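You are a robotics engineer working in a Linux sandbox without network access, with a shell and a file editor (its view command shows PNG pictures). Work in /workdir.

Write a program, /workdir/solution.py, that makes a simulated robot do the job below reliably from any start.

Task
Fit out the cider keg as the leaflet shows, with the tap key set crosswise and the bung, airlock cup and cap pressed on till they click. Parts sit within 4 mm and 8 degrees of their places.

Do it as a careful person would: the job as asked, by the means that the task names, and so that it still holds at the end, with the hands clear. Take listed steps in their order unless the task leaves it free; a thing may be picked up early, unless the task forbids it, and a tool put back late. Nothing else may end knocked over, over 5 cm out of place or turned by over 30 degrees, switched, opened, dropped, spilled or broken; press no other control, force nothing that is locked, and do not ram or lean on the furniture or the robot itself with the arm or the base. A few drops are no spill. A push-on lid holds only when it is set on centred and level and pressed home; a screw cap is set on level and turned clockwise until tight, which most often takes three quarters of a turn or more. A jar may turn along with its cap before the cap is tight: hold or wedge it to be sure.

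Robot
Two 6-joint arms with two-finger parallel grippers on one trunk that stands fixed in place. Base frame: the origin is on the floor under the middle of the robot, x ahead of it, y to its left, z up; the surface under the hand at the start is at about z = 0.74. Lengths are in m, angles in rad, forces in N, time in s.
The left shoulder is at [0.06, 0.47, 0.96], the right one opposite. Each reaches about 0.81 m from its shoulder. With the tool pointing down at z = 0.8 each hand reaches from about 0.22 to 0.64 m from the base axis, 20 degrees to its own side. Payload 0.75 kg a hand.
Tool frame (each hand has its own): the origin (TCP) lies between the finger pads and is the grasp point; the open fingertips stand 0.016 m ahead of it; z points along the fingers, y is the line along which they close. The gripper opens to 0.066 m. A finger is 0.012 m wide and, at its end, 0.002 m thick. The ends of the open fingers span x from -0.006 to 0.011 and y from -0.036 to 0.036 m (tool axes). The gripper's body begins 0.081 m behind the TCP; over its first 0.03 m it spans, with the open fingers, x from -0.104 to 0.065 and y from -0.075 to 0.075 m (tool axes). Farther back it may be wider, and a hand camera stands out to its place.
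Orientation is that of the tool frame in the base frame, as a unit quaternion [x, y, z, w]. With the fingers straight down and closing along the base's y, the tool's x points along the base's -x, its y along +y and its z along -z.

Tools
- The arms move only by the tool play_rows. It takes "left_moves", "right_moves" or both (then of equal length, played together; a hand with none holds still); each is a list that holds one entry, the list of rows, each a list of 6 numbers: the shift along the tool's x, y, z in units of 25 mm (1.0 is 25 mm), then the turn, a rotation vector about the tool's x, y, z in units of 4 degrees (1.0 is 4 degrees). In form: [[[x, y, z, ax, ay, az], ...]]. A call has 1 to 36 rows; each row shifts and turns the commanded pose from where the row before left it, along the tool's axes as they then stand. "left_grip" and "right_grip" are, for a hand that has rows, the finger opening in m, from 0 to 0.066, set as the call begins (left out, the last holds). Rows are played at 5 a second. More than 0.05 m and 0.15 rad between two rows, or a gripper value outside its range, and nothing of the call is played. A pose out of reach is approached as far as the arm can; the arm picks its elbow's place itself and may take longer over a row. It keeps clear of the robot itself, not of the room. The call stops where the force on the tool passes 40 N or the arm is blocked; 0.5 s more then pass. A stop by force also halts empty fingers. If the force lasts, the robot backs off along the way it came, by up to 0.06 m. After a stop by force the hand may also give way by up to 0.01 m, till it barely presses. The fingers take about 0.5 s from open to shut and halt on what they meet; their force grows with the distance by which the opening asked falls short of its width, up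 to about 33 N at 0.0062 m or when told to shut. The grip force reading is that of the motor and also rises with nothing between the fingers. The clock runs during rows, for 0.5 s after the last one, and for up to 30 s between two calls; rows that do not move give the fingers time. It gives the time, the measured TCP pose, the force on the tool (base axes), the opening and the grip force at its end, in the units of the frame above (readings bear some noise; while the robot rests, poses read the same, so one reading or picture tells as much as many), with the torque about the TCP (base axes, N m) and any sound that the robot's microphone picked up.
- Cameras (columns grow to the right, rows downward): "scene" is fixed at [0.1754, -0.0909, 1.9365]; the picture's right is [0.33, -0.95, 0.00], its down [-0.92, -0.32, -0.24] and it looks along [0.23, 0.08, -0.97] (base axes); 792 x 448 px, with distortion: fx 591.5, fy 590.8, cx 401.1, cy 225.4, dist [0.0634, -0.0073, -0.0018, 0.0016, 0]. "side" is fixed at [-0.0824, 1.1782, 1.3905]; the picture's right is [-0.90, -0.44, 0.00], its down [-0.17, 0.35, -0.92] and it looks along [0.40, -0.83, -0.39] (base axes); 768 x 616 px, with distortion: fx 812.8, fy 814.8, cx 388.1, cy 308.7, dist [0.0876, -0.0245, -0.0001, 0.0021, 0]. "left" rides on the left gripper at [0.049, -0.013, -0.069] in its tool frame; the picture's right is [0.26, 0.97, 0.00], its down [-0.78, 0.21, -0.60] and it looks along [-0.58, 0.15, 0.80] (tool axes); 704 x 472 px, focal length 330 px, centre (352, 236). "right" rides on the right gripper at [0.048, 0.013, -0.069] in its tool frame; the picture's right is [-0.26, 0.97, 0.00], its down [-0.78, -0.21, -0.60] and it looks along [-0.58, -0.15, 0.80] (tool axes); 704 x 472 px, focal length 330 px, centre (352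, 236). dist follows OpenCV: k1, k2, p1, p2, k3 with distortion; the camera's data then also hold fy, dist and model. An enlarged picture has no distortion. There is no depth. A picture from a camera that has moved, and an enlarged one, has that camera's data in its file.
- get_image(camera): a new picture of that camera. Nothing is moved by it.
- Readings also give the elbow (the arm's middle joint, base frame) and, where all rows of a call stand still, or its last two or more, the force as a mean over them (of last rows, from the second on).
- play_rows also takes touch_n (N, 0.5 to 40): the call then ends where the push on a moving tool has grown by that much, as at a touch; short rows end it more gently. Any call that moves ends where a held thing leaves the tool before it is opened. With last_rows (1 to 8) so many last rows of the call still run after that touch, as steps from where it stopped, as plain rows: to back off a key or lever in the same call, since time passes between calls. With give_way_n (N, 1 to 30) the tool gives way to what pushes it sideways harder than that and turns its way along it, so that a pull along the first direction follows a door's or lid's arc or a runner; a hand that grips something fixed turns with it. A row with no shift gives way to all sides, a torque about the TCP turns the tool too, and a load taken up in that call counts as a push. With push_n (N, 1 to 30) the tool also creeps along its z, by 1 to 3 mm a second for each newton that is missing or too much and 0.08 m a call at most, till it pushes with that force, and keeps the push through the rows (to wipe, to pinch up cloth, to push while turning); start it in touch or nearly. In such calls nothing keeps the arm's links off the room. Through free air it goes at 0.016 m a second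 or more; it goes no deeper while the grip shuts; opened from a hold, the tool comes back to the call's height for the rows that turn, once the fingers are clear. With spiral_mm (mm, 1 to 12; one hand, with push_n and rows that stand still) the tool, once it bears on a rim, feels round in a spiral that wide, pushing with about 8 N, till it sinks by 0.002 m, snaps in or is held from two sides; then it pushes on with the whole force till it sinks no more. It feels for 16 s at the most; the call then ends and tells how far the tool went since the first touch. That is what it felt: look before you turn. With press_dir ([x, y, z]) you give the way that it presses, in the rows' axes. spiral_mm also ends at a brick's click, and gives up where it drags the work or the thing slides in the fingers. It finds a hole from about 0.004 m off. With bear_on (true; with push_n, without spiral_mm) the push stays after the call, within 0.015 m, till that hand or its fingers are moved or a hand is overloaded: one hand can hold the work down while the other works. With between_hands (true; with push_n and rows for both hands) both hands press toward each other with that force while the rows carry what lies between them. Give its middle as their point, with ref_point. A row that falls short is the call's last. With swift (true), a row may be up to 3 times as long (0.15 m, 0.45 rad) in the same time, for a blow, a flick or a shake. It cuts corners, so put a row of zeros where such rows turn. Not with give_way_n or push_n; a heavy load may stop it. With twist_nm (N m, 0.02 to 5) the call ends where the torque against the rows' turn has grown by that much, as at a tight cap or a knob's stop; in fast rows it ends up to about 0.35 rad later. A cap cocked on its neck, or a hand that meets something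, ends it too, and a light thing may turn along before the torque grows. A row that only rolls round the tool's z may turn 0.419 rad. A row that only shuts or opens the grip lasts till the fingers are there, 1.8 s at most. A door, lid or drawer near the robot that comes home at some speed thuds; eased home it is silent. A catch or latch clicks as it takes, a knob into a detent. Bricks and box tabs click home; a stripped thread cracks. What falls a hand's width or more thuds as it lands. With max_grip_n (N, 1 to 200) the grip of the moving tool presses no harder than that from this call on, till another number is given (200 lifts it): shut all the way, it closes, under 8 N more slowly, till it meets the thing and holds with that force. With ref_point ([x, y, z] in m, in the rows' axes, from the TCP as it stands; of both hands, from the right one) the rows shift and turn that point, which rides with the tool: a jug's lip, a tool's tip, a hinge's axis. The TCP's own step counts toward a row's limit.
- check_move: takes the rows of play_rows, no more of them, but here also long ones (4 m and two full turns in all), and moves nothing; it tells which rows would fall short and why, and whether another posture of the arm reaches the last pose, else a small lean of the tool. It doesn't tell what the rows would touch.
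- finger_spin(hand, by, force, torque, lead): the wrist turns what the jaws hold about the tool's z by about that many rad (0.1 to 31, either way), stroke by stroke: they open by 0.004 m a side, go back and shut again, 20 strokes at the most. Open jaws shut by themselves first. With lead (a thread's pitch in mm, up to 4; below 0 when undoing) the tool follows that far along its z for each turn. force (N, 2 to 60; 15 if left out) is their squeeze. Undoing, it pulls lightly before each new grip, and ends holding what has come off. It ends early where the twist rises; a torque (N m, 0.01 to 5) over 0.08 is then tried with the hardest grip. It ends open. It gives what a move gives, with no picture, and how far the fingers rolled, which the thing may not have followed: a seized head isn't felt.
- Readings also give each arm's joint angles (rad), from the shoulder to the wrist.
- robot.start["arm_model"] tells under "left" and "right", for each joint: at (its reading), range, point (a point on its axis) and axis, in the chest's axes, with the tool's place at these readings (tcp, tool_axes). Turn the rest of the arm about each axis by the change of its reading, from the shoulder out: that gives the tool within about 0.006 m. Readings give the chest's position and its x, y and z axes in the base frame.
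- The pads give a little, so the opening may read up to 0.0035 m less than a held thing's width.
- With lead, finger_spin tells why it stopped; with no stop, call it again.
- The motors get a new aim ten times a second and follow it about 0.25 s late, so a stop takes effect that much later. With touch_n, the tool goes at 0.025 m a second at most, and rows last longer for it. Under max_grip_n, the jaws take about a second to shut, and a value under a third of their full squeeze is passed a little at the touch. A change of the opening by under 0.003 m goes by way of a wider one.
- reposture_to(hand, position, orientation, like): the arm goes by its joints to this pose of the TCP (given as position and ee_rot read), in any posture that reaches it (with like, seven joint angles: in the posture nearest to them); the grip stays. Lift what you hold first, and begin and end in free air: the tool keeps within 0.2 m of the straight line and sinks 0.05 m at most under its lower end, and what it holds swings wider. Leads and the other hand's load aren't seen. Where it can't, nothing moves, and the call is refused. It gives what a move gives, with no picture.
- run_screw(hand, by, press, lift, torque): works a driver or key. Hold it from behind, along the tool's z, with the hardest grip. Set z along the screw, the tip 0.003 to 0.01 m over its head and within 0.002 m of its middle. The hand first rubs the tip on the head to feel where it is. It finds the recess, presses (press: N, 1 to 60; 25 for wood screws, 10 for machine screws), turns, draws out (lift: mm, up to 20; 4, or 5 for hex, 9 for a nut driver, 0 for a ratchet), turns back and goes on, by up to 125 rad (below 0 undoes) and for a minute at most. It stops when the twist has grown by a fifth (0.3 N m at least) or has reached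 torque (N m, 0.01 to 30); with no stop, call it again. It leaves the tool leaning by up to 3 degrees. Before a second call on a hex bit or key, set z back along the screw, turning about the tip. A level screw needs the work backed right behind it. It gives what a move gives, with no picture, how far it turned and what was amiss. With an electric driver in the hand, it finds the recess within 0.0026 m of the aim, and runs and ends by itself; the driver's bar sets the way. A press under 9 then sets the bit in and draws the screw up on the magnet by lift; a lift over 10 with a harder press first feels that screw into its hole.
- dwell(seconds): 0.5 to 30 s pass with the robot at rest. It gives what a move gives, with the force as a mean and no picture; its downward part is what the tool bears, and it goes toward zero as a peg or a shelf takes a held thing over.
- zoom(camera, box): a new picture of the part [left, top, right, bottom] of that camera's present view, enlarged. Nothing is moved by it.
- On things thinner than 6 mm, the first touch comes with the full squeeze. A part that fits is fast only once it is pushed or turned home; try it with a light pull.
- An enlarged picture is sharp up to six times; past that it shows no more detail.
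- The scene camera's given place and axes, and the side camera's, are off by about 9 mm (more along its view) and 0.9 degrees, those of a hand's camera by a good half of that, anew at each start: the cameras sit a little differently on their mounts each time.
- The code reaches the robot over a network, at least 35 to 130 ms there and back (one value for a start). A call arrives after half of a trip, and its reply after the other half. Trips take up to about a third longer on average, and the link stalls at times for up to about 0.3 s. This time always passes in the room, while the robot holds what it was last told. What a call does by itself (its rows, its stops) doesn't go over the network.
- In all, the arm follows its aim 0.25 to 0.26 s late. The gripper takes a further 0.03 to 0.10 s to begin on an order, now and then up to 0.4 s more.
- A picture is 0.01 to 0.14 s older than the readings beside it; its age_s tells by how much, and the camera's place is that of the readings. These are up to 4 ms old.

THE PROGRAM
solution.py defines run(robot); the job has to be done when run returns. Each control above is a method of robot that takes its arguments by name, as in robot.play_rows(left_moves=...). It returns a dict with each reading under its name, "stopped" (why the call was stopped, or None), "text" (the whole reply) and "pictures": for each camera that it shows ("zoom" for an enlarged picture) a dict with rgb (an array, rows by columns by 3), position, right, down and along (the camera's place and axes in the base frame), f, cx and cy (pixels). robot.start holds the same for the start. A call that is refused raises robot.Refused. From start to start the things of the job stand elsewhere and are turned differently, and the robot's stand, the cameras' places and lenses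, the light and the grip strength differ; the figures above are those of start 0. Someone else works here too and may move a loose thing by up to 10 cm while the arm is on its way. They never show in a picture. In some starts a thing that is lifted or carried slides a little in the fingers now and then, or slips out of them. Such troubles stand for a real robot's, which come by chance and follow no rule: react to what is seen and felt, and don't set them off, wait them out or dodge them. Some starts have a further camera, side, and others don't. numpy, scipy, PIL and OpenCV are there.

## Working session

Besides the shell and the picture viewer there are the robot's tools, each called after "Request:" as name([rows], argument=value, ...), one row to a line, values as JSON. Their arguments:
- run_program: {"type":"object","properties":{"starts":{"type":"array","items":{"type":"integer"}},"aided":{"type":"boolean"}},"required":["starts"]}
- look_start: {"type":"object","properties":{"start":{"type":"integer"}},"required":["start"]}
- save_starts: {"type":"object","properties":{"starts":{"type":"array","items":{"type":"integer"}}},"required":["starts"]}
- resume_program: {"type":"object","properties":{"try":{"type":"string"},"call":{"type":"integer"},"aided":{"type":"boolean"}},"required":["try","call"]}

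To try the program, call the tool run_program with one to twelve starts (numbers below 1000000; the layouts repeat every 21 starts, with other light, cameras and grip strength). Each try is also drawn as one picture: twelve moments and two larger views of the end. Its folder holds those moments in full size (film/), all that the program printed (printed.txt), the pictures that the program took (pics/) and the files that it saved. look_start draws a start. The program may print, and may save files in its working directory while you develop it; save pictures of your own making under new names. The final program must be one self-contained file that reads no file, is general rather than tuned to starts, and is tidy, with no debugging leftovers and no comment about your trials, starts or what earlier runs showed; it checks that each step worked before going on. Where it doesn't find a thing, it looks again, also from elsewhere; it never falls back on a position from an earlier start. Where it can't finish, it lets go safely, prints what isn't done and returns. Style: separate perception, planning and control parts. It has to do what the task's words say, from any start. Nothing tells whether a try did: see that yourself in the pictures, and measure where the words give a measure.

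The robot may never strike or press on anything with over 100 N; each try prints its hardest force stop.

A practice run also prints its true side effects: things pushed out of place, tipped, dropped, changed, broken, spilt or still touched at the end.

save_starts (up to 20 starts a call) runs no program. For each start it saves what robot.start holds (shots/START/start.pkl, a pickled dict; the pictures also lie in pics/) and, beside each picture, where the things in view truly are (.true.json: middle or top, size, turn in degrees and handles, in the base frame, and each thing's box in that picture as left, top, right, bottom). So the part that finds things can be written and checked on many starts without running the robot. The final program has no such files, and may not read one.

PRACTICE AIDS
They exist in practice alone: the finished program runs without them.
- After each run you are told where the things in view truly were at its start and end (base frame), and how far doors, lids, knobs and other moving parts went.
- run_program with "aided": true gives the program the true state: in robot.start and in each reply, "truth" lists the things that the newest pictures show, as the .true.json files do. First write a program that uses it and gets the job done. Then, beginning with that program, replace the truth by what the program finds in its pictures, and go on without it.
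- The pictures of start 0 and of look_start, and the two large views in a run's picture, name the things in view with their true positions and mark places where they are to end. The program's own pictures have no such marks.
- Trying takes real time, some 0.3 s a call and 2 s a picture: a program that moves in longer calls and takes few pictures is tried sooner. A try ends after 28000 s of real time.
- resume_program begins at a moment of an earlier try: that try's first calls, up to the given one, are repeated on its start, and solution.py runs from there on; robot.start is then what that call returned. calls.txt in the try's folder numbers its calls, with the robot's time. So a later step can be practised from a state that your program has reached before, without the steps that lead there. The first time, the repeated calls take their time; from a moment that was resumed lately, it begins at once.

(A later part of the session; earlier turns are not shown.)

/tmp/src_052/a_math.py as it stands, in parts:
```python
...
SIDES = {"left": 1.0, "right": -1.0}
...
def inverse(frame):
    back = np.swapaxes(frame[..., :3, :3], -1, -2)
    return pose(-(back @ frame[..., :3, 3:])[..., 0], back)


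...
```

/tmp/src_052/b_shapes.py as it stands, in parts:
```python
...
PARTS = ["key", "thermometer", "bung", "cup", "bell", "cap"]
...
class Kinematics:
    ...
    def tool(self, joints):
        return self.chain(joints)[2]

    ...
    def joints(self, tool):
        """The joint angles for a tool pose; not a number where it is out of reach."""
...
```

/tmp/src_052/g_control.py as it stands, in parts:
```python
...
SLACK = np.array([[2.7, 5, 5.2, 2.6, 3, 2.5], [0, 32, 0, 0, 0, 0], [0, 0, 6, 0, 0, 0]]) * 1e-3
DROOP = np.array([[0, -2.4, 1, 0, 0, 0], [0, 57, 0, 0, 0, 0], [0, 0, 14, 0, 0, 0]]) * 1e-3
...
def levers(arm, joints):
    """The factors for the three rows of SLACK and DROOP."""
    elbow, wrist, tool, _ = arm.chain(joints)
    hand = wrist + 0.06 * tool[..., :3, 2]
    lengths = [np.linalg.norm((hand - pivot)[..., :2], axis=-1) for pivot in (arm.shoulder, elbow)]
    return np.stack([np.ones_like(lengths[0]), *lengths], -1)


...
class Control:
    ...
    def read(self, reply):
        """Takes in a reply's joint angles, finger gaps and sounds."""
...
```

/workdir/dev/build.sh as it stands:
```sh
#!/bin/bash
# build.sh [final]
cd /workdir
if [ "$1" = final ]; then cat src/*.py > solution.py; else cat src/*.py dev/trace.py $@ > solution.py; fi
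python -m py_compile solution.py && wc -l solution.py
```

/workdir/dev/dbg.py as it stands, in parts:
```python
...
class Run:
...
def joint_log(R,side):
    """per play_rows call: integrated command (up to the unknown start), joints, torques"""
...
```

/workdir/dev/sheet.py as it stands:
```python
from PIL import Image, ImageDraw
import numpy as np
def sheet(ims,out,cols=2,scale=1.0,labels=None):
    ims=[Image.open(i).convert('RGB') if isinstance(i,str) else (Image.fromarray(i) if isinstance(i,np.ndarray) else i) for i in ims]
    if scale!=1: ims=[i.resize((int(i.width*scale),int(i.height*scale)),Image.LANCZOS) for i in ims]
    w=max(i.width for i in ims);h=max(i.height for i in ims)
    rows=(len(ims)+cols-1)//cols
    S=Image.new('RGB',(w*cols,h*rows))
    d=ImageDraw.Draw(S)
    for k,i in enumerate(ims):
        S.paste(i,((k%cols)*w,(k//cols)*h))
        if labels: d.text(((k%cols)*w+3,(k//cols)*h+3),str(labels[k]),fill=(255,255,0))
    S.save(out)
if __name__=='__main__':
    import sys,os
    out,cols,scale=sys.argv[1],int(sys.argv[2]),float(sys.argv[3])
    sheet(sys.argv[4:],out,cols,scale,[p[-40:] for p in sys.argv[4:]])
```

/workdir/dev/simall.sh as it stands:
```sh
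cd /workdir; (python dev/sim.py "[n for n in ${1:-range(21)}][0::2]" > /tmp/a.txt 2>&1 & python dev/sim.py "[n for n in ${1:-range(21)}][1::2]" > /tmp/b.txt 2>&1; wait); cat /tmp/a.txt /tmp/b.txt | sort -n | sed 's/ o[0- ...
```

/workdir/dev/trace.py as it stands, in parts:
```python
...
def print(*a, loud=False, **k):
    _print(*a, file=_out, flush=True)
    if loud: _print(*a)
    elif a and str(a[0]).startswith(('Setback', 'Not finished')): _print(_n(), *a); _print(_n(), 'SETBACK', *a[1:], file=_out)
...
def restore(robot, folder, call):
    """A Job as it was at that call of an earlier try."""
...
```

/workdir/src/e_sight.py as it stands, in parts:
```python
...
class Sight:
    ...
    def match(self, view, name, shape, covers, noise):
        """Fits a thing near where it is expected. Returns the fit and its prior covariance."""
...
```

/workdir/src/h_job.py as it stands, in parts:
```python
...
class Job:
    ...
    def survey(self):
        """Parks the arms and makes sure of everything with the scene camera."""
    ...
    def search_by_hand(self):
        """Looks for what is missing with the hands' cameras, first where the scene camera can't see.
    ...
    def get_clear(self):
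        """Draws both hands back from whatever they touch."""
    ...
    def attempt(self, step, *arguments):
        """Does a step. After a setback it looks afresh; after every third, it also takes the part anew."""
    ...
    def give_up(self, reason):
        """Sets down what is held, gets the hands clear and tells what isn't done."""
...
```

```bash
cd /workdir && time bash dev/simall.sh "range(21)" 150; grep -n "GET_CLEAR" runs/052_start190/log.txt | tail -9 | tr '\n' ' '; grep -n "GET_CLEAR\|SETBACK\|thud" runs/051_start120/log.txt | tr '\n' ' '
```

```text
0 17s key L z40 w44 p15 c1.1 | W1 d405 e40 0s | the L z25 w6 p155 c9.0 | the R z70 w40 p60 c1.9 | W1 d319 e57 0s | bun L z30 w36 p30 c0.5 | W1 d319 e3
1 20s the L z70 w40 p30 c1.1 | KEY_TURNING l [0. 0.] 45 c4.8 | key L x-15 z40 w12 p40 c4.2 | W1 d299 e54 0s | the L z70 w40 p30 c0.4 | W1 d356 e34 0s 
2 11s key L x-15 z40 w12 p40 c3.8 | W1 d343 e58 0s | the L z25 w6 p180 c7.2 | the R z70 w40 p30 c0.1 | W1 d411 e14 0s | bun R z30 w36 p40 c1.1 | W1 d3
3 16s key L z40 w44 p15 c1.1 | W1 d368 e54 0s | the L z25 w6 p145 c8.2 | the R z70 w40 p30 c0.1 | W1 d407 e48 0s | bun L z30 w36 p30 c0.5 | W1 d376 e4
4 20s key L x-15 z40 w12 p40 c10.9 | key R x-15 z40 w12 p60 c3.5 | W1 d325 e37 0s | the L z25 w6 p180 c7.2 | the R z70 w40 p40 c0.2 | W1 d288 e44 0s |
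5 15s KEY_TURNING l [0. 0.] 25 c4.9 | key L x-15 z40 w12 p45 c3.8 | W1 d309 e54 0s | the L z25 w6 p180 c7.2 | the R z70 w40 p30 c0.1 | W1 d414 e46 0s 
6 15s KEY_TURNING l [0. 0.] -70 c9.8 | key L x-15 z40 w12 p60 c9.4 | W1 d289 e66 0s | the L z25 w6 p180 c7.2 | the R z70 w40 p30 c0.1 | W1 d366 e39 0s
7 11s key L z40 w44 p15 c1.1 | W1 d344 e56 0s | the L z25 w6 p-155 c7.2 | the R z70 w40 p30 c0.1 | W1 d481 e34 0s | bun L z30 w36 p30 c0.5 | W1 d315 e
8 11s key L x15 z40 w12 p-30 c12.3 | key R x-15 z40 w12 p40 c4.0 | W1 d500 e25 0s | the L z25 w6 p155 c7.5 | the R z70 w40 p45 c0.3 | W1 d382 e40 0s |
9 18s SHOVING l [  0. -48.] 23 c6.1 | key L x-15 z40 w12 p50 c4.1 | W1 d416 e18 0s | the L z25 w6 p155 c7.6 | the R z70 w40 p50 c0.5 | W1 d374 e49 0s 
10 10s KEY_TURNING l [0. 0.] -25 c4.0 | key L z40 w44 p50 c3.1 | W1 d337 e55 0s | the L z25 w6 p180 c7.2 | the R z70 w40 p40 c0.2 | W1 d539 e23 0s | b
11 15s SHOVING l [  0. -39.] -13 c15.2 | key L x-15 z40 w12 p40 c12.4 | key R x-15 z40 w12 p60 c4.3 | W1 d362 e26 0s | the L z25 w6 p180 c7.3 | the R 
12 9s key L z40 w44 p30 c1.4 | W1 d387 e52 0s | the L z25 w6 p180 c7.5 | the R z70 w40 p45 c0.4 | W1 d376 e28 0s | bun L z30 w36 p50 c1.2 | W1 d350 e3
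13 12s key L x-15 z40 w12 p45 c12.4 | key R x-15 z40 w12 p60 c3.8 | W1 d550 e49 0s | the L z25 w6 p180 c8.2 | the R z70 w40 p60 c1.2 | W1 d347 e49 0s 
14 10s key L z40 w44 p-0 c1.8 | W1 d357 e43 0s | the L z70 w40 p70 c3.9 | W1 d300 e31 0s | bun L z30 w36 p30 c0.5 | W1 d297 e18 0s | cup L z58 w36 p30
15 13s KEY_TURNING l [0. 0.] 25 c12.4 | key L x-15 z40 w12 p40 c11.3 | key R x-15 z40 w12 p60 c3.8 | W1 d367 e42 0s | the L z25 w6 p180 c7.4 | the R z
16 11s KEY_TURNING l [0. 0.] -25 c5.4 | key L x-15 z40 w12 p50 c4.6 | W1 d421 e45 0s | the L z25 w6 p180 c7.1 | the R z70 w40 p30 c0.1 | W1 d328 e26 0
17 12s KEY_TURNING l [0. 0.] -70 c11.5 | key L x-15 z40 w12 p40 c10.8 | key R x-15 z40 w12 p60 c3.4 | W1 d450 e48 0s | the L z25 w6 p180 c7.7 | the R 
18 11s the L z70 w40 p30 c0.4 | key L x-15 z40 w12 p40 c3.3 | W1 d318 e43 0s | the L z70 w40 p30 c0.2 | W1 d280 e34 0s | bun L z30 w36 p40 c1.3 | W1 d
19 18s SHOVING l [  0. -48.] 23 c7.1 | key L x-15 z40 w12 p50 c4.5 | W1 d299 e31 0s | the L z25 w6 p-145 c7.4 | the R z70 w40 p30 c0.1 | W1 d314 e37 0
20 11s key L z40 w44 p15 c1.2 | W1 d378 e61 0s | the L z25 w6 p180 c7.2 | the R z70 w40 p30 c0.1 | W1 d507 e38 0s | bun L z30 w36 p30 c0.5 | W1 d315 e
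568:#463 t=688 GET_CLEAR 880:#641 t=915 GET_CLEAR 982:#693 t=978 GET_CLEAR 1068:#750 t=1095 GET_CLEAR 1105:#771 t=1142 GET_CLEAR 1174:#814 t=1212 GET_CLEAR 1182:#818 t=1218 GET_CLEAR 1190:#822 t=1225 GET_CLEAR 1239:#846 t=1267 GET_CLEAR 277:#197 SETBACK the bung is not where it was 278:#197 t=321 GET_CLEAR 577:#366 SETBACK the bell is not where it was 578:#366 t=533 GET_CLEAR 583:   #370 TEXT heard: thud, thud, thud 648:#414 SETBACK the fingers missed the bung 649:#414 t=640 GET_CLEAR 711:#450 SETBACK the fingers missed the bung 712:#450 t=697 GET_CLEAR 781:#499 SETBACK the fingers missed the bung 782:#499 t=792 GET_CLEAR 852:#549 SETBACK the fingers missed the bung 853:#549 t=886 GET_CLEAR 921:#597 SETBACK the fingers missed the bung 922:#597 t=991 GET_CLEAR 992:#647 SETBACK the fingers missed the bung 993:#647 t=1094 GET_CLEAR 1061:#695 SETBACK the fingers missed the bung 1075:#695 t=1198 GET_CLEAR 1083:#701 SETBACK the bell is not fitted; the cap is not fitted; a catch is loose 
real	2m33.527s
user	4m44.538s
sys	0m0.798s
```

```bash
cd /workdir && cat > dev/x9.py <<'E'


# practice only: go on from a setback of an earlier try
def _x(robot):
    J = restore(robot, *_FROM)
    J.get_clear(); J.survey(); J.search_by_hand()
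    try: J.attempt(J.fit_all, PARTS)
    except Exception as e: J.give_up(e)
_run = _x
E
echo "_FROM = ('052_start190', 693)" > /tmp/from.py; dev/build.sh dev/x9.py /tmp/from.py; sed -n 950,1070p runs/052_start190/log.txt | grep -v "see s/\(leaflet\|tall\|low\|key\|therm\)\|move\|grip" | cut -c1-120
```

```text
2581 solution.py
      watch True dist 337 el 29 az -89
   #682 see l/keg 0.82 n38 d[0.1 0.4 -0.2][-0.1 0.0 0.0] sd[0.6 0.6 0.5]
   #682 see l/cup 0.26 n49 d[0.3 0.4 0.0][-0.1 0.1 0.0] sd[0.6 0.5 0.6]
   #682 see l/cap 0.85 n131 d[0.1 -0.0 0.0][-0.0 -0.1 -0.0] sd[1.4 1.8 2.0]
   #683 see r/keg 0.85 n192 d[0.6 0.3 0.6][0.0 0.1 -0.3] sd[1.2 1.0 1.1]
   #683 see r/cup 0.08 n83 d[0.3 -0.2 -0.2][0.0 -0.0 0.0] sd[0.7 0.6 0.7]
   #683 see r/cap 0.60 n53 d[-0.3 0.7 0.2][0.1 0.2 0.0] sd[0.7 0.6 0.7]
   #684 see s/keg 0.89 n148 d[-0.1 -0.1 0.1][0.0 -0.0 0.0] sd[0.5 0.5 0.5]
   #684 see s/cup 0.20 n20 d[0.4 -0.2 0.0][0.0 0.0 0.1] sd[0.5 0.5 0.5]
   #684 see s/cap 0.90 n33 d[-0.2 -0.1 -0.1][0.1 0.0 -0.0] sd[0.5 0.5 0.6]
      cap in seat: [1.2 -0.5 19.8] tilt [-0.1 -0.4] sd [0.3 0.3 0.3]
#684 t=970 ENTER left cap
   #690 see l/keg 0.92 n27 d[0.0 0.5 -0.2][-0.0 -0.0 -0.0] sd[0.6 0.6 0.5]
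   #690 see l/cup 0.15 n14 d[0.2 0.5 -0.1][-0.1 0.0 -0.0] sd[0.5 0.5 0.6]
   #690 see l/cap 0.25 n146 d[-0.7 -0.6 -4.3][0.6 -0.6 -0.0] sd[0.7 0.7 3.1]
   #691 see r/keg 0.83 n189 d[0.3 -0.1 0.1][-0.0 0.0 -0.1] sd[0.6 0.7 0.6]
   #691 see r/cup 0.27 n39 d[0.8 0.2 0.2][-0.0 0.0 0.0] sd[0.6 0.6 0.6]
   #691 see r/cap 0.05 n135 d[-0.2 -0.1 -2.1][0.3 -0.3 0.0] sd[0.7 0.7 3.1]
   #692 see s/keg 0.87 n160 d[-0.0 -0.1 0.1][0.0 -0.0 0.0] sd[0.5 0.5 0.5]
   #692 see s/cup 0.38 n15 d[-0.0 0.0 -0.0][-0.0 -0.0 -0.0] sd[0.5 0.5 0.5]
   #692 see s/cap 0.23 n127 d[0.3 0.3 4.7][-0.1 0.4 0.0] sd[0.7 0.7 3.0]
   #693 see l/cap 0.25 n154 d[-1.0 -0.7 -4.1][0.5 -0.7 -0.1] sd[0.7 0.7 3.1]
   #693 see l/cap 0.25 n149 d[0.2 0.9 -7.8][-2.8 1.7 -0.0] sd[1.6 1.6 5.0]
   #693 see l/cap 0.35 n142 d[6.5 7.0 21.6][-7.4 1.3 -0.3] sd[3.4 3.4 9.4]
Setback: the cap is not where it was
#693 SETBACK the cap is not where it was
#693 t=978 GET_CLEAR
#695 t=980 SURVEY
   #699 see s/keg 0.90 n178 d[-0.0 -0.0 0.1][0.0 -0.0 0.0] sd[0.5 0.5 0.5]
   #704 see s/bung 0.43 n66 d[0.2 -0.1 0.0][-0.0 0.1 0.0] sd[0.5 0.5 0.5]
#704 t=990 INSPECT bung
#704 t=990 WATCH left bung
      watch True dist 288 el 29 az 146
   #706 see l/keg 0.86 n129 d[-0.4 -0.0 0.6][-0.0 -0.1 -0.1] sd[0.8 0.9 0.9]
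   #707 see l/bung 0.39 n88 d[2.1 2.5 12.7][1.1 -2.3 0.2] sd[1.9 1.9 4.0]
   #707 see l/bung 0.40 n90 d[-1.3 1.1 -0.4][3.5 5.5 0.1] sd[1.9 1.9 4.0]
   #707 see l/bung 0.40 n89 d[1.5 2.5 12.3][0.7 -2.3 0.1] sd[1.9 1.9 4.0]
   #707 see l/bung 0.40 n89 d[1.7 2.5 12.2][0.9 -2.2 0.2] sd[1.9 1.9 4.0]
   #709 search scene bung [327.3 210.9 758.6] tilt 90
#709 t=1001 INSPECT cap
#709 t=1001 WATCH left cap
      watch True dist 274 el 71 az 125
   #711 see l/keg 0.85 n147 d[-0.4 0.6 -0.6][0.0 0.0 -0.0] sd[0.9 0.9 0.9]
   #712 see l/cap 0.28 n130 d[-4.8 -7.0 1.2][-2.2 1.6 -0.5] sd[2.9 3.6 3.0]
   #712 see l/cap 0.29 n129 d[-5.2 -4.1 -0.1][-4.2 3.0 -2.1] sd[2.9 3.6 3.0]
   #712 see l/cap 0.28 n129 d[-5.9 -6.5 1.2][-2.8 1.9 -1.4] sd[2.9 3.6 3.0]
   #712 see l/cap 0.28 n130 d[-5.2 -4.0 -0.0][-4.2 3.0 -2.1] sd[2.9 3.6 3.0]
   #713 search scene cap False
   #714 see s/bell 0.11 n112 d[0.5 -0.7 0.3][0.2 0.0 0.4] sd[0.8 1.0 2.3]
#714 t=1012 INSPECT bell
#714 t=1012 WATCH left bell
      watch True dist 277 el 78 az 123
   #716 see l/keg 0.83 n147 d[0.1 0.1 -0.1][-0.0 0.0 0.0] sd[0.9 0.9 0.9]
   #717 see l/bell 0.32 n107 d[6.0 14.7 -0.4][-0.5 0.3 0.1] sd[2.8 3.6 2.9]
   #717 see l/bell 0.28 n120 d[-9.9 -16.6 5.9][-8.8 6.2 -0.9] sd[2.9 3.6 2.9]
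   #717 see l/bell 0.41 n121 d[11.8 5.2 4.3][-1.1 1.1 0.8] sd[2.8 3.6 2.9]
   #717 see l/bell 0.41 n121 d[11.8 5.2 4.3][-1.1 1.0 0.8] sd[2.9 3.6 2.9]
   #718 search scene bell False
#719 t=1022 SEARCH_BY_HAND
   #721 search left cap False
   #721 search left bell False
   #725 search right cap [620.2 416.2 761.2] tilt 90
   #725 search right bell False
   #728 search left bell False
   #731 search right bell False
   #734 search left bell False
   #737 search right bell False
#738 t=1076 FIT bung
#738 t=1076 PICK bung
#738 t=1076 GRASP bung L x0 z30 w36 p60 o58 c2.7
   #741 see l/bung 0.74 n115 d[0.4 -2.0 1.5][0.2 -0.4 -0.2] sd[1.0 1.5 2.4]
   #743 see l/bung 0.80 n107 d[-0.2 -0.3 -0.2][0.1 -0.1 -0.0] sd[0.6 0.6 0.7]
   #745 see l/bung 0.80 n98 d[-0.1 -0.2 -0.2][-0.0 0.0 -0.0] sd[0.5 0.5 0.5]
   #750 see l/bung 0.82 n82 d[0.1 0.6 0.0][-0.3 0.1 -0.3] sd[0.9 1.0 1.6]
#750 t=1095 INSERT bung o58 c0.4
Setback: there is no free way for the left arm
#750 SETBACK there is no free way for the left arm
#750 t=1095 GET_CLEAR
```

Request:
resume_program(try="052_start190", call=693)

```text
start 190: the program ran to its end; ended at 1691 s after 384 calls; force stops 1, the hardest at 40 N; side effects: none; picture: runs/055_start190/film.png
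truly, at the start (base frame, m): oak keg middle [0.389, 0.052, 0.831], turned -133.0 degrees; tap key middle [0.619, 0.217, 0.811], turned -115.0 degrees; dial thermometer middle [0.656, 0.155, 0.778], turned 153.0 degrees; airlock bell middle [0.573, -0.348, 0.763], turned 146.0 degrees; bored bung middle [0.393, 0.358, 0.755], turned 50.0 degrees; airlock cup middle [0.626, 0.025, 0.779], turned -132.0 degrees; airlock cap middle [0.457, -0.339, 0.753], turned -56.0 degrees; low fitting block middle [0.54, -0.2, 0.754], turned -90.0 degrees; tall fitting block middle [0.633, 0.247, 0.776], turned -115.0 degrees
truly, at the end (base frame, m): oak keg middle [0.389, 0.052, 0.831], turned -133.0 degrees; tap key middle [0.31, -0.032, 0.815], turned -43.0 degrees; dial thermometer middle [0.443, 0.11, 0.901], turned -153.0 degrees; airlock bell middle [0.173, -0.012, 0.751], turned 87.0 degrees; bored bung middle [0.407, 0.072, 0.918], turned -47.0 degrees; airlock cup middle [0.407, 0.072, 0.951], turned 95.0 degrees; airlock cap middle [0.393, 0.26, 0.761], turned 165.0 degrees
#70 Setback: the left arm was stopped: stopped in row 4 (left hand): the force on the tool passed its limit at 40 N (the readings are from after the stop); the commanded pose is now the measured one
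#109 Setback: the left hand is held up
#158 Setback: the bell is not to be seen
#190 Setback: the bell is not to be seen
#222 Setback: the bell is not to be seen
#254 Setback: the bell is not to be seen
#286 Setback: the bell is not to be seen
#318 Setback: the bell is not to be seen
#350 Setback: the bell is not to be seen
#382 Setback: the bell is not to be seen
#384 Not finished (too many setbacks): the bell is not fitted; the cap is not fitted
real 635 s cpu 76 s calls 384 pics 186
```

```bash
cd /workdir && sed -n 1,175p runs/055_start190/log.txt | grep -v "see s/\(leaflet\|tall\|low\|key\|therm\)\|search\|grip . 6" | sed -n 25,150p | cut -c1-130
```

```text
   #19 see l/cap 0.32 n126 d[-3.3 -3.4 -0.5][4.2 -3.0 0.2] sd[2.9 3.6 3.0]
   #20 move l 498mm short[-1.3 2.5 -1.4][0.2 0.1 0.4] F[7.0 4.5 2.7]
   #21 see s/bell 0.10 n112 d[0.4 -0.5 0.2][0.2 0.0 0.2] sd[0.8 1.0 2.3]
#21 t=1014 INSPECT bell
#21 t=1014 WATCH left bell
   #22 move l 374mm short[-1.4 -2.4 0.7][-0.5 -0.3 -0.2] F[4.0 -7.0 3.4]
      watch True dist 349 el 52 az 144
   #23 see l/keg 0.88 n166 d[-0.3 0.8 -0.7][0.0 -0.0 -0.0] sd[0.8 0.9 1.1]
   #24 see l/bell 0.56 n122 d[9.0 6.0 6.3][1.4 -0.9 0.7] sd[2.8 3.6 2.9]
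   #24 see l/bell 0.18 n120 d[5.4 12.6 -6.9][0.5 -0.4 -0.7] sd[2.8 3.6 2.9]
   #24 see l/bell 0.58 n120 d[7.5 5.6 5.0][1.3 -0.7 0.9] sd[2.8 3.6 2.9]
   #24 see l/bell 0.58 n120 d[7.5 5.6 5.0][1.3 -0.7 0.9] sd[2.9 3.6 2.9]
   #25 move l 374mm short[1.0 0.4 2.1][0.3 0.2 0.2] F[-4.8 -4.4 -6.8]
#26 t=1024 SEARCH_BY_HAND
   #27 move l 385mm short[0.1 -1.4 -0.1][-0.2 -0.3 -0.3] F[0.2 1.4 4.2]
   #29 move l 385mm short[-1.1 0.0 1.8][0.2 -0.0 0.0] F[1.2 -0.5 -5.9]
   #30 move r 178mm short[-2.2 1.0 -0.6][0.0 -0.1 0.3] F[6.5 0.0 3.3]
   #32 move r 177mm short[0.6 -2.4 1.3][-0.1 0.1 -0.3] F[-3.8 3.9 -5.6]
   #33 move l 576mm short[-0.5 -0.1 0.0][-0.0 0.3 -0.2] F[-3.4 9.4 -1.8]
   #36 move l 576mm short[-1.2 0.5 1.0][0.1 0.2 0.2] F[7.1 4.5 4.0]
   #37 move r 280mm short[-1.5 1.4 0.0][0.3 0.1 -0.0] F[6.7 3.5 4.3]
   #39 move r 279mm short[1.1 -0.6 1.2][-0.3 -0.0 -0.3] F[-4.7 4.6 -6.6]
   #40 move l 412mm short[0.8 0.0 1.4][0.1 -0.5 -0.3] F[-12.8 2.4 -4.0]
   #42 move l 413mm short[-1.1 -0.4 0.9][-0.3 0.5 0.5] F[5.9 4.4 3.5]
   #43 move r 390mm short[1.5 2.7 1.7][0.1 -0.6 0.3] F[-10.5 0.0 -0.8]
   #45 move r 387mm short[-2.1 -0.8 0.6][0.1 0.5 -0.2] F[7.1 -5.0 3.6]
#45 t=1076 FIT bung
#45 t=1076 PICK bung
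#45 t=1076 GRASP bung L x0 z30 w36 p60 o58 c2.1
   #46 grip l 58 -> 58.5 F0
   #48 move l 527mm short[-0.6 -1.7 -1.1][-0.2 -0.2 -0.2] F[-2.2 7.0 3.4]
   #49 see l/bung 0.82 n93 d[-0.3 -1.5 -1.4][0.1 -0.2 -0.3] sd[0.9 1.3 1.8]
   #50 move l 17mm short[1.4 -1.4 -1.3][-0.3 -0.1 -0.1] F[-5.2 3.5 11.1]
   #51 move l 2mm short[0.8 -0.7 -1.8][-0.2 0.0 -0.0] F[-12.0 13.5 17.9]
   #52 move l 2mm short[0.8 -0.4 -1.3][-0.4 -0.1 0.1] F[-14.8 12.8 17.2]
   #53 grip l 0 -> 34.3 F33
   #54 move l 45mm short[-0.3 2.4 3.2][0.7 0.1 0.1] F[1.6 -2.8 -7.1]
   #55 see l/bung 0.82 n82 d[0.3 0.1 -1.7][-0.8 0.3 -0.2] sd[1.0 1.0 1.6]
#55 t=1095 INSERT bung o58 c0.3
   #56 move l 301mm short[-0.2 -0.6 0.2][0.1 -0.4 0.0] F[-6.6 14.7 -5.1]
   #57 see l/keg 0.00 n0 d[0.0 0.0 0.0][0.0 0.0 0.0] sd[1.3 1.3 1.0]
   #57 see l/bung 0.84 n82 d[0.2 0.0 -0.1][-0.0 0.1 0.0] sd[2.3 1.3 2.0]
   #58 see s/keg 0.88 n52 d[0.1 -0.3 0.0][0.0 0.0 -0.0] sd[0.7 0.7 0.5]
   #58 see s/bung 0.00 n0 d[0.0 0.0 0.0][0.0 0.0 0.0] sd[0.9 0.8 1.1]
      bung in seat: [-0.6 -0.7 127.3] tilt [-0.4 0.2] sd [0.9 0.8 1.0]
   #59 move l 55mm short[-0.1 -1.0 -0.8][0.4 -0.1 -0.1] F[0.4 1.6 2.4]
   #60 see l/keg 0.00 n0 d[0.0 0.0 0.0][0.0 0.0 0.0] sd[1.1 1.2 1.0]
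   #60 see l/bung 0.88 n82 d[0.1 0.0 -0.0][0.1 0.0 0.0] sd[2.3 1.3 2.0]
   #61 see s/keg 0.87 n52 d[-0.0 -0.2 0.0][0.0 0.0 0.0] sd[0.6 0.6 0.5]
   #61 see s/bung 0.00 n0 d[0.0 0.0 0.0][0.0 0.0 0.0] sd[0.9 0.8 1.1]
      bung in seat: [-0.9 -0.4 71.7] tilt [-0.2 0.0] sd [0.8 0.7 1.0]
   #62 move l 35mm short[-2.1 0.2 -7.4][-0.2 1.0 0.5] F[0.0 -3.4 9.5]
   #63 see l/keg 0.58 n90 d[-0.3 1.0 0.3][-0.0 -0.0 0.2] sd[1.0 1.1 1.1]
   #63 see l/bung 0.84 n82 d[0.0 -0.0 -0.0][-0.0 0.0 0.0] sd[2.3 1.2 2.0]
   #64 see s/keg 0.83 n61 d[0.2 0.1 0.2][0.0 0.0 -0.0] sd[0.5 0.5 0.5]
   #64 see s/bung 0.00 n0 d[0.0 0.0 0.0][0.0 0.0 0.0] sd[0.8 0.7 0.8]
      bung in seat: [-0.7 2.1 44.0] tilt [0.7 -0.6] sd [0.7 0.6 0.6]
   #65 move l 12mm short[-1.7 0.9 -11.9][0.2 1.4 0.3] F[-1.1 -5.3 17.5]
   #66 move l 12mm short[-1.6 0.7 -11.6][0.2 1.5 0.3] F[-0.8 -4.2 22.8]
   #67 move l 12mm short[-2.4 -0.0 -12.6][0.4 1.6 0.1] F[1.1 -2.3 26.6]
   #68 move l 13mm short[-2.2 0.7 -11.8][0.7 1.4 0.2] F[-0.9 0.0 30.7]
   #69 move l 12mm short[-2.4 -0.3 -10.1][0.9 0.9 -0.1] F[3.3 -6.5 35.1]
   #70 TEXT stopped in row 4 (left hand): the force on the tool passed its limit at 40 N (the readings are from after the stop); t
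Setback: the left arm was stopped: stopped in row 4 (left hand): the force on the tool passed its limit at 40 N (the readings are 
#70 SETBACK the left arm was stopped: stopped in row 4 (left hand): the force on the tool passed its limit at 40 N (the readings a
#70 t=1115 GET_CLEAR
   #72 move l 30mm short[0.9 -1.7 -10.9][1.0 0.3 -0.1] F[-0.5 1.4 -5.5]
#72 t=1118 SURVEY
   #73 move l 572mm short[0.3 -3.0 -0.9][1.0 0.7 0.2] F[7.9 3.4 3.2]
   #75 see s/keg 0.85 n198 d[-0.1 0.0 0.1][-0.0 -0.0 0.0] sd[0.5 0.5 0.5]
#79 t=1123 INSPECT cap
#79 t=1123 WATCH right cap
   #80 move r 700mm short[-1.0 1.4 1.7][-0.0 -0.2 0.2] F[-9.0 -10.4 -3.9]
      watch True dist 667 el 1 az -79
   #81 see r/keg 0.00 n0 d[0.0 0.0 0.0][0.0 0.0 0.0] sd[1.6 1.2 1.4]
   #82 see r/cap 0.39 n41 d[7.7 3.1 5.6][1.0 1.4 -2.7] sd[3.9 2.7 3.7]
   #82 see r/cap 0.39 n41 d[5.3 2.1 4.0][1.0 1.4 -2.7] sd[3.9 2.8 3.7]
   #82 see r/cap 0.39 n41 d[5.3 2.1 4.0][1.0 1.4 -2.7] sd[3.9 2.8 3.7]
   #83 move r 700mm short[-2.1 -1.0 1.0][-0.2 0.0 -0.3] F[6.5 -5.1 2.8]
   #84 see s/bell 0.00 n0 d[0.0 0.0 0.0][0.0 0.0 0.0] sd[1.1 1.3 1.4]
#85 t=1138 SEARCH_BY_HAND
   #86 move r 274mm short[0.0 1.3 0.2][-0.2 0.0 0.1] F[1.3 0.4 4.7]
   #88 move r 274mm short[-1.9 -0.8 -0.8][-0.0 -0.2 -0.5] F[1.9 -0.3 -5.6]
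   #89 move r 322mm short[-1.4 -0.4 -0.5][0.1 0.1 0.5] F[3.2 4.8 3.3]
   #91 move r 322mm short[-1.6 -1.3 1.9][-0.4 -0.1 -0.3] F[-4.9 5.0 -7.4]
   #92 move r 364mm short[0.1 1.9 0.7][0.4 -0.1 0.4] F[-6.5 -4.4 -1.9]
   #94 move r 365mm short[-0.4 0.8 1.2][0.0 -0.0 -0.1] F[6.9 -4.2 3.0]
#94 t=1163 FIT bung
#94 t=1163 INSERT bung o58 c0.3
   #95 move l 572mm short[-1.7 -0.1 -0.6][0.6 -0.4 -0.1] F[-2.5 4.4 -0.3]
   #96 see l/keg 0.00 n0 d[0.0 0.0 0.0][0.0 0.0 0.0] sd[1.2 1.3 0.9]
   #96 see l/bung 0.85 n81 d[-0.3 0.3 2.3][0.7 -0.1 0.0] sd[2.3 1.3 2.0]
   #97 see s/keg 0.91 n39 d[0.1 -0.3 0.0][0.0 0.0 -0.0] sd[0.7 0.7 0.5]
   #97 see s/bung 0.00 n0 d[0.0 0.0 0.0][0.0 0.0 0.0] sd[0.9 0.8 0.9]
      bung in seat: [-1.0 0.9 130.8] tilt [-0.1 -0.0] sd [0.9 0.8 0.8]
   #98 move l 59mm short[0.2 -0.8 -1.9][0.1 0.0 -0.1] F[1.2 -2.3 4.0]
   #99 see l/keg 0.00 n0 d[0.0 0.0 0.0][0.0 0.0 0.0] sd[1.1 1.2 0.9]
   #99 see l/bung 0.86 n81 d[-0.1 -0.0 0.1][0.1 -0.1 0.0] sd[2.2 1.2 2.0]
   #100 see s/keg 0.85 n55 d[0.0 -0.1 0.0][0.0 0.0 -0.0] sd[0.6 0.6 0.5]
   #100 see s/bung 0.00 n0 d[0.0 0.0 0.0][0.0 0.0 0.0] sd[0.9 0.8 0.9]
      bung in seat: [-0.2 -0.9 73.7] tilt [0.1 -0.1] sd [0.8 0.7 0.8]
   #101 move l 37mm short[-1.2 -0.3 -7.1][-0.0 0.9 0.3] F[0.4 -4.9 9.5]
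   #102 see l/keg 0.60 n121 d[0.7 0.3 1.1][-0.2 0.1 0.1] sd[1.0 1.1 0.9]
   #102 see l/bung 0.85 n81 d[0.0 -0.0 0.0][0.0 -0.1 0.0] sd[2.3 1.2 2.0]
   #103 see s/keg 0.83 n66 d[0.1 -0.1 0.1][0.0 0.0 -0.0] sd[0.5 0.5 0.5]
   #103 see s/bung 0.00 n0 d[0.0 0.0 0.0][0.0 0.0 0.0] sd[0.8 0.7 0.8]
      bung in seat: [-0.9 0.4 43.5] tilt [0.8 -0.6] sd [0.7 0.6 0.6]
   #104 move l 11mm short[-1.1 -0.4 -12.0][-0.1 1.4 0.3] F[-5.5 8.5 13.6]
   #105 move l 12mm short[-1.1 -0.6 -10.4][-0.1 1.1 0.2] F[-6.3 7.7 19.9]
   #106 move l 11mm short[-1.5 -0.7 -10.6][0.1 0.8 0.1] F[-6.9 7.9 24.0]
   #107 move l 11mm short[-1.6 -0.3 -11.5][0.4 0.9 0.1] F[-0.5 0.4 31.4]
   #108 move l 12mm short[-1.6 -0.3 -11.5][0.7 1.1 -0.1] F[-2.4 7.5 34.5]
   #109 move l 12mm short[-1.6 -0.3 -11.5][0.8 1.1 -0.1] F[-4.8 12.2 34.5]
Setback: the left hand is held up
#109 SETBACK the left hand is held up
#109 t=1182 GET_CLEAR
   #111 move l 30mm short[3.7 -0.4 29.5][0.7 -3.7 -1.1] F[-3.4 11.3 2.2]
   #112 move l 30mm short[3.7 -0.6 29.0][0.7 -3.7 -1.2] F[-3.6 8.2 2.3]
#112 t=1187 SURVEY
   #113 TEXT heard: thud
   #113 move l 575mm short[7.5 6.9 22.9][-1.8 -4.7 -0.9] F[7.1 3.4 3.7]
   #115 see s/keg 0.92 n199 d[-0.1 0.1 0.1][-0.0 -0.0 0.0] sd[0.5 0.5 0.5]
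```

```bash
cd /workdir && grep -l "thud" runs/05[0-2]*/log.txt | tr '\n' ' '; echo; for f in $(grep -l "SETBACK.*held up" runs/04[0-9]*/log.txt runs/05[0-2]*/log.txt); do echo "== $f"; grep -B30 -m1 "SETBACK.*held up" $f | grep " move \|^#" | tail -9 | cut -c1-100; done; python - <<'E'
import re,glob,numpy as np
pairs=[]
for f in glob.glob('/workdir/runs/05[0-2]*/log.txt'):
    last=None
    for l in open(f):
        m=re.match(r'\s+#(\d+) move (.) (\d+)mm short\[(.*?)\]',l)
        if m:
            s=np.linalg.norm([float(x) for x in m[4].split()]); c=int(m[1])
            if last and last[0]==c-1 and int(m[3])<=last[1]+1.5: pairs.append((last[1],s,f[14:26],c))
            last=(c,s)
a=np.array([p[:2] for p in pairs]); print(len(a),np.percentile(a,[50,90,99,99.9],0)); print([p for p in pairs if min(p[:2])>4.5])
E
```

```text
runs/051_start120/log.txt runs/052_start190/log.txt 
== runs/043_start71/log.txt
#465 t=672 PRESS bung
   #467 move r 75mm short[-0.9 -0.1 -2.0][-0.1 0.3 -0.2] F[-10.7 -6.9 -4.3]
   #469 move r 57mm short[0.9 -0.3 -0.7][-0.1 -0.1 0.0] F[-11.3 -8.3 -0.7]
   #471 move r 36mm short[1.3 0.2 -1.2][-0.0 -0.2 0.0] F[-11.6 -10.0 -0.8]
   #473 move r 21mm short[-1.2 0.3 1.5][-0.0 -0.1 0.2] F[-12.8 -9.3 -0.8]
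   #474 move r 2mm short[0.7 -1.8 0.9][0.1 0.2 -0.3] F[9.8 9.0 -0.8]
   #475 move r 2mm short[1.7 0.9 2.0][0.3 -0.4 -0.1] F[0.5 0.8 -5.1]
   #476 move r 3mm short[-3.4 -0.5 -4.9][-0.5 0.8 0.3] F[13.0 10.5 0.3]
#476 SETBACK the right hand is held up
== runs/043_start78/log.txt
   #230 move l 6mm short[0.6 0.3 1.1][-0.1 -0.2 0.1] F[6.3 -6.1 2.2]
#230 t=362 WATCH right bung
   #231 move r 522mm short[0.1 -0.5 -1.2][-0.3 -0.1 0.1] F[-8.9 -6.5 -5.3]
#233 t=368 ENTER left bung
   #234 move l 9mm short[1.8 0.1 0.7][-0.4 -0.5 0.4] F[5.0 -3.3 2.7]
   #235 move l 2mm short[-0.1 -0.2 6.4][0.1 -0.2 -0.4] F[15.0 -10.5 -0.7]
   #236 move l 6mm short[-0.1 -1.2 -2.4][0.1 0.1 0.2] F[0.2 -0.1 -5.7]
   #237 move l 3mm short[0.1 1.8 -7.4][0.6 0.5 -0.1] F[-6.1 5.5 -0.4]
#237 SETBACK the left hand is held up
== runs/048_start85/log.txt
#267 t=371 GRASP cup R x0 z58 w36 p55 o58 c7.2
   #269 move r 779mm short[-1.5 -0.6 0.1][-0.1 0.0 0.1] F[-8.0 -12.1 6.0]
   #271 move r 14mm short[-1.1 1.5 -1.6][0.2 -0.3 -0.0] F[-10.6 -13.0 5.4]
   #272 move r 2mm short[-0.6 1.1 1.0][0.1 0.2 0.4] F[3.5 3.9 1.6]
   #273 move r 2mm short[1.1 0.1 2.6][0.1 -0.3 -0.1] F[-2.3 -2.1 0.3]
   #274 move r 3mm short[-0.7 1.0 1.5][0.3 0.3 -0.2] F[2.0 2.1 -3.5]
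   #275 move r 2mm short[1.3 -0.8 1.3][-0.1 -0.1 0.3] F[6.7 7.5 -6.8]
   #276 move r 2mm short[-0.7 -1.2 -5.1][-0.4 0.2 -0.4] F[6.3 10.9 -7.7]
#276 SETBACK the right hand is held up
== runs/051_start113/log.txt
   #149 move l 507mm short[-2.1 -2.3 1.1][-0.3 -0.2 -0.1] F[-8.7 4.0 -3.9]
#151 t=249 ENTER right thermometer
   #152 move r 17mm short[2.5 0.4 3.0][0.1 -0.6 -0.2] F[13.7 13.5 2.2]
   #153 move r 4mm short[-1.1 -0.5 -7.2][-0.3 0.8 -0.2] F[-12.9 -12.6 0.0]
   #154 move r 7mm short[0.3 -0.1 5.3][0.1 -0.3 0.1] F[6.8 7.0 5.6]
   #155 move r 5mm short[0.8 0.1 3.1][0.6 -0.2 -0.1] F[-5.3 -5.2 -0.2]
   #156 move r 3mm short[-0.1 1.6 -1.1][-0.2 -0.3 -0.0] F[14.2 15.2 1.8]
   #157 move r 2mm short[-1.0 -0.2 -6.2][-0.3 0.7 -0.1] F[-11.3 -12.4 0.1]
#157 SETBACK the right hand is held up
== runs/052_start121/log.txt
   #218 move r 448mm short[0.1 0.8 4.6][0.3 -0.1 0.1] F[-9.8 -4.1 -6.8]
#220 t=321 ENTER left bung
   #221 move l 9mm short[-0.4 1.2 -1.9][-0.1 0.3 0.3] F[0.9 -0.2 2.9]
   #222 move l 2mm short[-0.1 -0.4 3.5][-0.1 -0.2 -0.0] F[2.3 -6.6 0.1]
   #223 move l 4mm short[0.3 1.3 -2.7][-0.2 0.2 0.2] F[0.1 0.4 -5.0]
   #224 move l 3mm short[-0.3 -1.0 -0.2][0.2 0.2 -0.1] F[6.1 -9.2 -1.8]
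   #225 move l 1mm short[0.4 1.1 -1.7][0.1 0.1 0.2] F[-2.1 4.8 1.2]
   #226 move l 2mm short[-0.4 -1.9 5.0][-0.6 -0.3 -0.4] F[-9.0 16.0 -2.2]
#226 SETBACK the left hand is held up
== runs/052_start190/log.txt
   #803 move l 55mm short[0.6 0.2 0.5][0.1 -0.2 0.1] F[0.5 -2.0 3.9]
   #806 move l 35mm short[-0.4 -0.1 -6.2][0.3 0.4 -0.3] F[-0.3 -3.2 8.1]
   #809 move l 11mm short[-1.7 0.2 -10.5][-0.1 1.5 0.4] F[-3.2 -3.4 15.5]
   #810 move l 11mm short[-1.6 -0.2 -10.0][-0.3 1.4 0.4] F[-2.3 -0.5 20.6]
   #811 move l 10mm short[-1.4 0.1 -10.4][-0.0 1.3 0.5] F[-0.1 -1.4 23.2]
   #812 move l 10mm short[-2.0 -0.3 -10.9][0.9 0.6 -0.1] F[-3.8 6.2 26.0]
   #813 move l 11mm short[-2.0 -0.3 -10.9][1.0 0.7 -0.1] F[1.2 1.0 31.6]
   #814 move l 11mm short[-1.0 0.2 -8.1][1.3 0.8 -0.1] F[3.5 -3.9 32.8]
#814 SETBACK the left hand is held up
984 [[ 2.08206594  1.64316767]
 [ 4.04227261  3.59691053]
 [ 8.56530693  7.9553686 ]
 [39.82141283 47.26331447]]
[(np.float64(5.821511831131153), np.float64(5.689463946629771), '051_start116', 108), (np.float64(7.147726911403373), np.float64(5.07247474118896), '051_start116', 116), (np.float64(7.798717843338095), np.float64(4.796873982084582), '052_start141', 217), (np.float64(5.21248501196886), np.float64(4.831148931672464), '052_start141', 290), (np.float64(10.638608931622592), np.float64(10.12916580968048), '052_start190', 810), (np.float64(10.12916580968048), np.float64(10.494284158531253), '052_start190', 811), (np.float64(10.494284158531253), np.float64(11.086027241532468), '052_start190', 812), (np.float64(11.086027241532468), np.float64(11.086027241532468), '052_start190', 813), (np.float64(11.086027241532468), np.float64(8.16394512475433), '052_start190', 814), (np.float64(30.87814761283455), np.float64(30.02798694551468), '052_start190', 817), (np.float64(30.02798694551468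), np.float64(30.41857984850706), '052_start190', 818), (np.float64(30.698697040754027), np.float64(28.047994580718246), '052_start190', 821), (np.float64(39.68614367761121), np.float64(47.64315270844279), '052_start190', 825), (np.float64(47.64315270844279), np.float64(47.25674555023864), '052_start190', 826), (np.float64(7.91264810287934), np.float64(5.508175741568165), '052_start121', 215), (np.float64(7.300684899377592), np.float64(5.309425580983314), '051_start113', 154), (np.float64(5.510898293381942), np.float64(5.446099521676041), '051_start113', 181), (np.float64(5.412023651093923), np.float64(4.98196748283246), '051_start113', 238), (np.float64(5.34696175411794), np.float64(4.509988913511872), '052_start126', 309)]
```

```bash
cd /workdir && sed -n 1,35p dev/trace.py | cut -c1-220; sed -n 51,72p dev/trace.py | cut -c1-260
```

```text
# ---------------------------------------------------------------- dev trace (not in the final file)
import pickle as _pk, time as _tm, traceback as _tb, copy as _cp
np.set_printoptions(precision=1, suppress=True, linewidth=220)
_out = open('log.txt', 'w'); _print = print
def print(*a, loud=False, **k):
    _print(*a, file=_out, flush=True)
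    if loud: _print(*a)
    elif a and str(a[0]).startswith(('Setback', 'Not finished')): _print(_n(), *a); _print(_n(), 'SETBACK', *a[1:], file=_out)
_T = dict(calls=[], meas=[], moves=[], npic=0, truth={})
class _Rob:
    def __init__(s, r): s.r = r; s.start = r.start; s.Refused = r.Refused
    def __getattr__(s, k):
        def f(**a):
            out = getattr(s.r, k)(**a)
            rec = {x: y for x, y in out.items() if x != 'pictures'}
            rec['pictures'] = {c: {x: y for x, y in p.items() if x != 'rgb'} for c, p in out.get('pictures', {}).items()}
            _T['calls'].append((k, a, rec)); _T['npic'] += len(rec['pictures'])
            for t in out.get('truth') or []: _T['truth'][t['name']] = t
            if k == 'play_rows':
                known = ('time', 'left', 'right', 'chest')
                odd = [l for l in out['text'].split('\n') if l.strip() and not l.startswith(known)]
                odd = [l for l in odd if not l.startswith(('Played', 'stops so far'))]
                if odd: print('   #%d TEXT' % len(_T['calls']), ' | '.join(odd)[:300])
            return out
        return f
def _n(): return '#%d' % len(_T['calls'])
def _s(v): return '[' + ' '.join('%.1f' % x for x in v) + ']'
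def _st(step): return _s(step[:3] / MM) + _s(step[3:] / DEG)
def _wrap(cls, name, before=None, after=None):
    old = getattr(cls, name)
    def new(self, *a, **k):
        c = before(self, *a, **k) if before else None
        out = old(self, *a, **k)
def _f0(self, side, *a, **k): return self.belief.joints[side], self.aim[side]
def _f1(self, c, out, side, path, pace, free=True, **k):
    B = self.belief; goal = B.arms[side].tool(path[-1])
    _T['moves'].append(dict(call=len(_T['calls']), side=side, q0=c[0], aim0=c[1], path=path - B.value[side], q=B.joints[side], free=free, pace=pace))
    print('   %s move %s %.0fmm short%s F%s' % (_n(), side[0], np.linalg.norm(goal[:3, 3] - B.arms[side].tool(path[0])[:3, 3]) / MM, _st(step_between(B[side], goal)), _s(self.reply[side + '_contact_force'])))
_wrap(Control, 'follow', _f0, _f1)
def _p0(self, side, *a, **k): return self.belief[side]
def _p1(self, c, out, side, *a, **k):
    print('   %s push %s %s moved%s F%s lead%s' % (_n(), side[0], 'push' if a else 'relax', _st(step_between(c, self.belief[side])), _s(self.reply[side + '_contact_force']), _s((self.aim[side] - self.belief.joints[side]) * 1e3)))
_wrap(Control, 'push', _p0, _p1); _wrap(Control, 'relax', _p0, _p1)
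def _pl(self, c, out, side, aims, **k):
    import sys
    who = sys._getframe(2).f_code.co_name
    if who in ('tap', 'push'):
        B = self.belief; n = [n for n in PARTS if n in B and B.parent[n] in ('keg', 'bung', 'cup', side)][-1]
        where = apply(inverse(B[n]), apply(B[side], FINGERTIP)) - SHAPES[n].high[2] * UP
        print('     %s %s%s F%s lead%s' % (_n(), who, _s(where / MM), _s(self.reply[side + '_contact_force']), _s((self.aim[side] - B.joints[side]) * 1e3)))
_wrap(Control, 'play', after=_pl)
_wrap(Control, 'grip', after=lambda self, c, out, side, o, *a: print('   %s grip %s %.0f -> %.1f F%.0f' % (_n(), side[0], o / MM, out / MM, self.reply[side + '_grasp_force'])))
def _gd(c):
    if c.grip is None: return 'o%.0f c%.1f' % (c.opening * 1e3, c.cost)
    G = c.grip.frame; p = G[:3, 3] + G[:3, :3] @ PAD
```

```bash
cd /workdir && cat > /tmp/t6.py <<'E'
exec(open('/workdir/dev/dbg.py').read())
X=[];Y=[];RUN=[];LV=[]
for d in sorted(glob.glob('/workdir/runs/05[0-2]_*')):
    R=Run(d.split('/')[-1]); free={m['call'] for m in R.T['moves'] if m['free']}
    for side in SIDES:
        A,L=joint_log(R,side)
        for a,b in zip(L,L[1:]):
            if b['n'] and a['n'] and b['call'] in free and a['call'] in free and not b['stopped'] and np.abs(b['q']-a['q']).max()<0.05:
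                T=A.tool(a['q']); dq=A.joints(T@inverse(a['C'])@b['C'])-A.joints(T)
                X.append((b['tau']-a['tau'])); Y.append(dq-(b['q']-a['q'])); RUN.append(R.n*2+(side=='left')); LV.append(b['q']-a['q'])
X,Y,RUN,LV=map(np.array,(X,Y,RUN,LV)); ok=np.isfinite(Y).all(1); X,Y,RUN,LV=X[ok],Y[ok],RUN[ok],LV[ok]; print(len(X))
for j in range(6):
    k=X[:,j]@Y[:,j]/(X[:,j]@X[:,j]); r=Y[:,j]-k*X[:,j]
    ks=[X[RUN==n,j]@Y[RUN==n,j]/(X[RUN==n,j]@X[RUN==n,j]) for n in set(RUN) if (RUN==n).sum()>8]
    print(j,'K %.0f'%(1/k),'sd lead %.1f resid %.1f mad %.1f mrad'%(Y[:,j].std()*1e3,r.std()*1e3,1.48*np.median(abs(r))*1e3),'K by run',1/np.percentile(ks,[10,50,90]), 'sd tau %.2f'%X[:,j].std())
pickle.dump((X,Y,RUN,LV),open('/tmp/xy.pkl','wb'))
E
python /tmp/t6.py
```

```text
1315
0 K -2102 sd lead 3.1 resid 3.1 mad 3.2 mrad K by run [ -348.17 -1007.85  2821.25] sd tau 1.01
1 K -405 sd lead 19.2 resid 18.8 mad 12.0 mrad K by run [-167.15 -358.26  889.32] sd tau 1.75
2 K -605 sd lead 8.8 resid 7.0 mad 6.4 mrad K by run [ -406.42  -546.1  -1023.8 ] sd tau 3.22
3 K -527 sd lead 5.0 resid 5.0 mad 4.5 mrad K by run [ -119.93 -1114.17   138.  ] sd tau 0.29
4 K 7764 sd lead 5.5 resid 5.5 mad 5.5 mrad K by run [-1433.42  9568.18   903.31] sd tau 2.31
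5 K -155 sd lead 5.3 resid 5.3 mad 5.0 mrad K by run [ -26.09 -215.53   36.56] sd tau 0.05
```

```bash
cd /workdir && cat > /tmp/t7.py <<'E'
exec(open('/workdir/dev/dbg.py').read())
rows=[]
for d in sorted(glob.glob('/workdir/runs/05[0-2]_*')):
    R=Run(d.split('/')[-1]); mv={m['call']:m for m in R.T['moves'] if m['free']}
    for side in SIDES:
        A,L=joint_log(R,side); L=[l for l in L if l['n']]
        for a,b in zip(L,L[1:]):
            if b['call'] in mv and a['call'] in mv and not b['stopped'] and np.abs(b['q']-a['q']).max()<0.2:
                T=A.tool(a['q']); dq=A.joints(T@inverse(a['C'])@b['C'])-A.joints(T); dl=dq-(b['q']-a['q'])
                pa=mv[a['call']]['path']; da=a['q']-(pa[-3] if len(pa)>13 else mv[a['call']]['q0']); db=b['q']-a['q']; sl=levers(A,b['q'])@SLACK
                if len(pa)>13: da=(pa[-1]-pa[-3])*(np.abs(pa[-1]-pa[0])>0.05)*3
                dd=(levers(A,b['q'])-levers(A,a['q']))@DROOP
                for j in range(6):
                    if da[j]*db[j]<0 and min(abs(da[j]),abs(db[j]))>0.002 and np.isfinite(dl[j]): rows.append((R.n,side=='left',j,(dl[j]+dd[j])*np.sign(db[j])/2/sl[j],sl[j],len(pa)>13))
r=np.array(rows); pickle.dump(r,open('/tmp/r.pkl','wb'))
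for j in range(6):
    k=r[r[:,2]==j]; g=k[:,0]*2+k[:,1]; med={n:np.median(k[g==n,3]) for n in set(g) if (g==n).sum()>=5}
    res=[v-med[n] for n,v in zip(g,k[:,3]) if n in med]
    both=np.array([(med[n],med[n+1]) for n in med if n%2==0 and n+1 in med])
    print(j,len(k),'slack %.1f'%(k[:,4].mean()*1e3),'ratio by arm',np.percentile(list(med.values()),[5,25,50,75,95]),'within %.2f'%(1.48*np.median(np.abs(res))),'L/R corr %.2f'%np.corrcoef(both.T)[0,1])
M=np.array([[np.median(r[(r[:,0]*2+r[:,1]==n)&(r[:,2]==j),3]) for j in range(6)] for n in sorted(set(r[:,0]*2+r[:,1]))]); M=M[np.isfinite(M).all(1)]; print(np.corrcoef(M.T))
E
python /tmp/t7.py 2>/dev/null
```

```text
0 588 slack 2.7 ratio by arm [0.4  0.53 0.59 0.64 0.71] within 0.21 L/R corr -0.03
1 356 slack 22.0 ratio by arm [0.49 0.76 0.84 0.9  1.01] within 0.15 L/R corr -0.37
2 653 slack 7.1 ratio by arm [0.27 0.5  0.73 0.87 1.09] within 0.42 L/R corr 0.32
3 740 slack 2.6 ratio by arm [-0.46 -0.04  0.15  0.29  0.48] within 0.66 L/R corr -0.03
4 563 slack 3.0 ratio by arm [-0.26 -0.03  0.14  0.48  0.86] within 0.69 L/R corr -0.21
5 727 slack 2.5 ratio by arm [-0.49 -0.14  0.08  0.23  0.55] within 0.81 L/R corr 0.00
[[ 1.    0.18  0.08  0.03 -0.04 -0.13]
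 [ 0.18  1.   -0.08 -0.16 -0.19  0.03]
 [ 0.08 -0.08  1.    0.28  0.49  0.06]
 [ 0.03 -0.16  0.28  1.    0.1   0.46]
 [-0.04 -0.19  0.49  0.1   1.    0.03]
 [-0.13  0.03  0.06  0.46  0.03  1.  ]]
```

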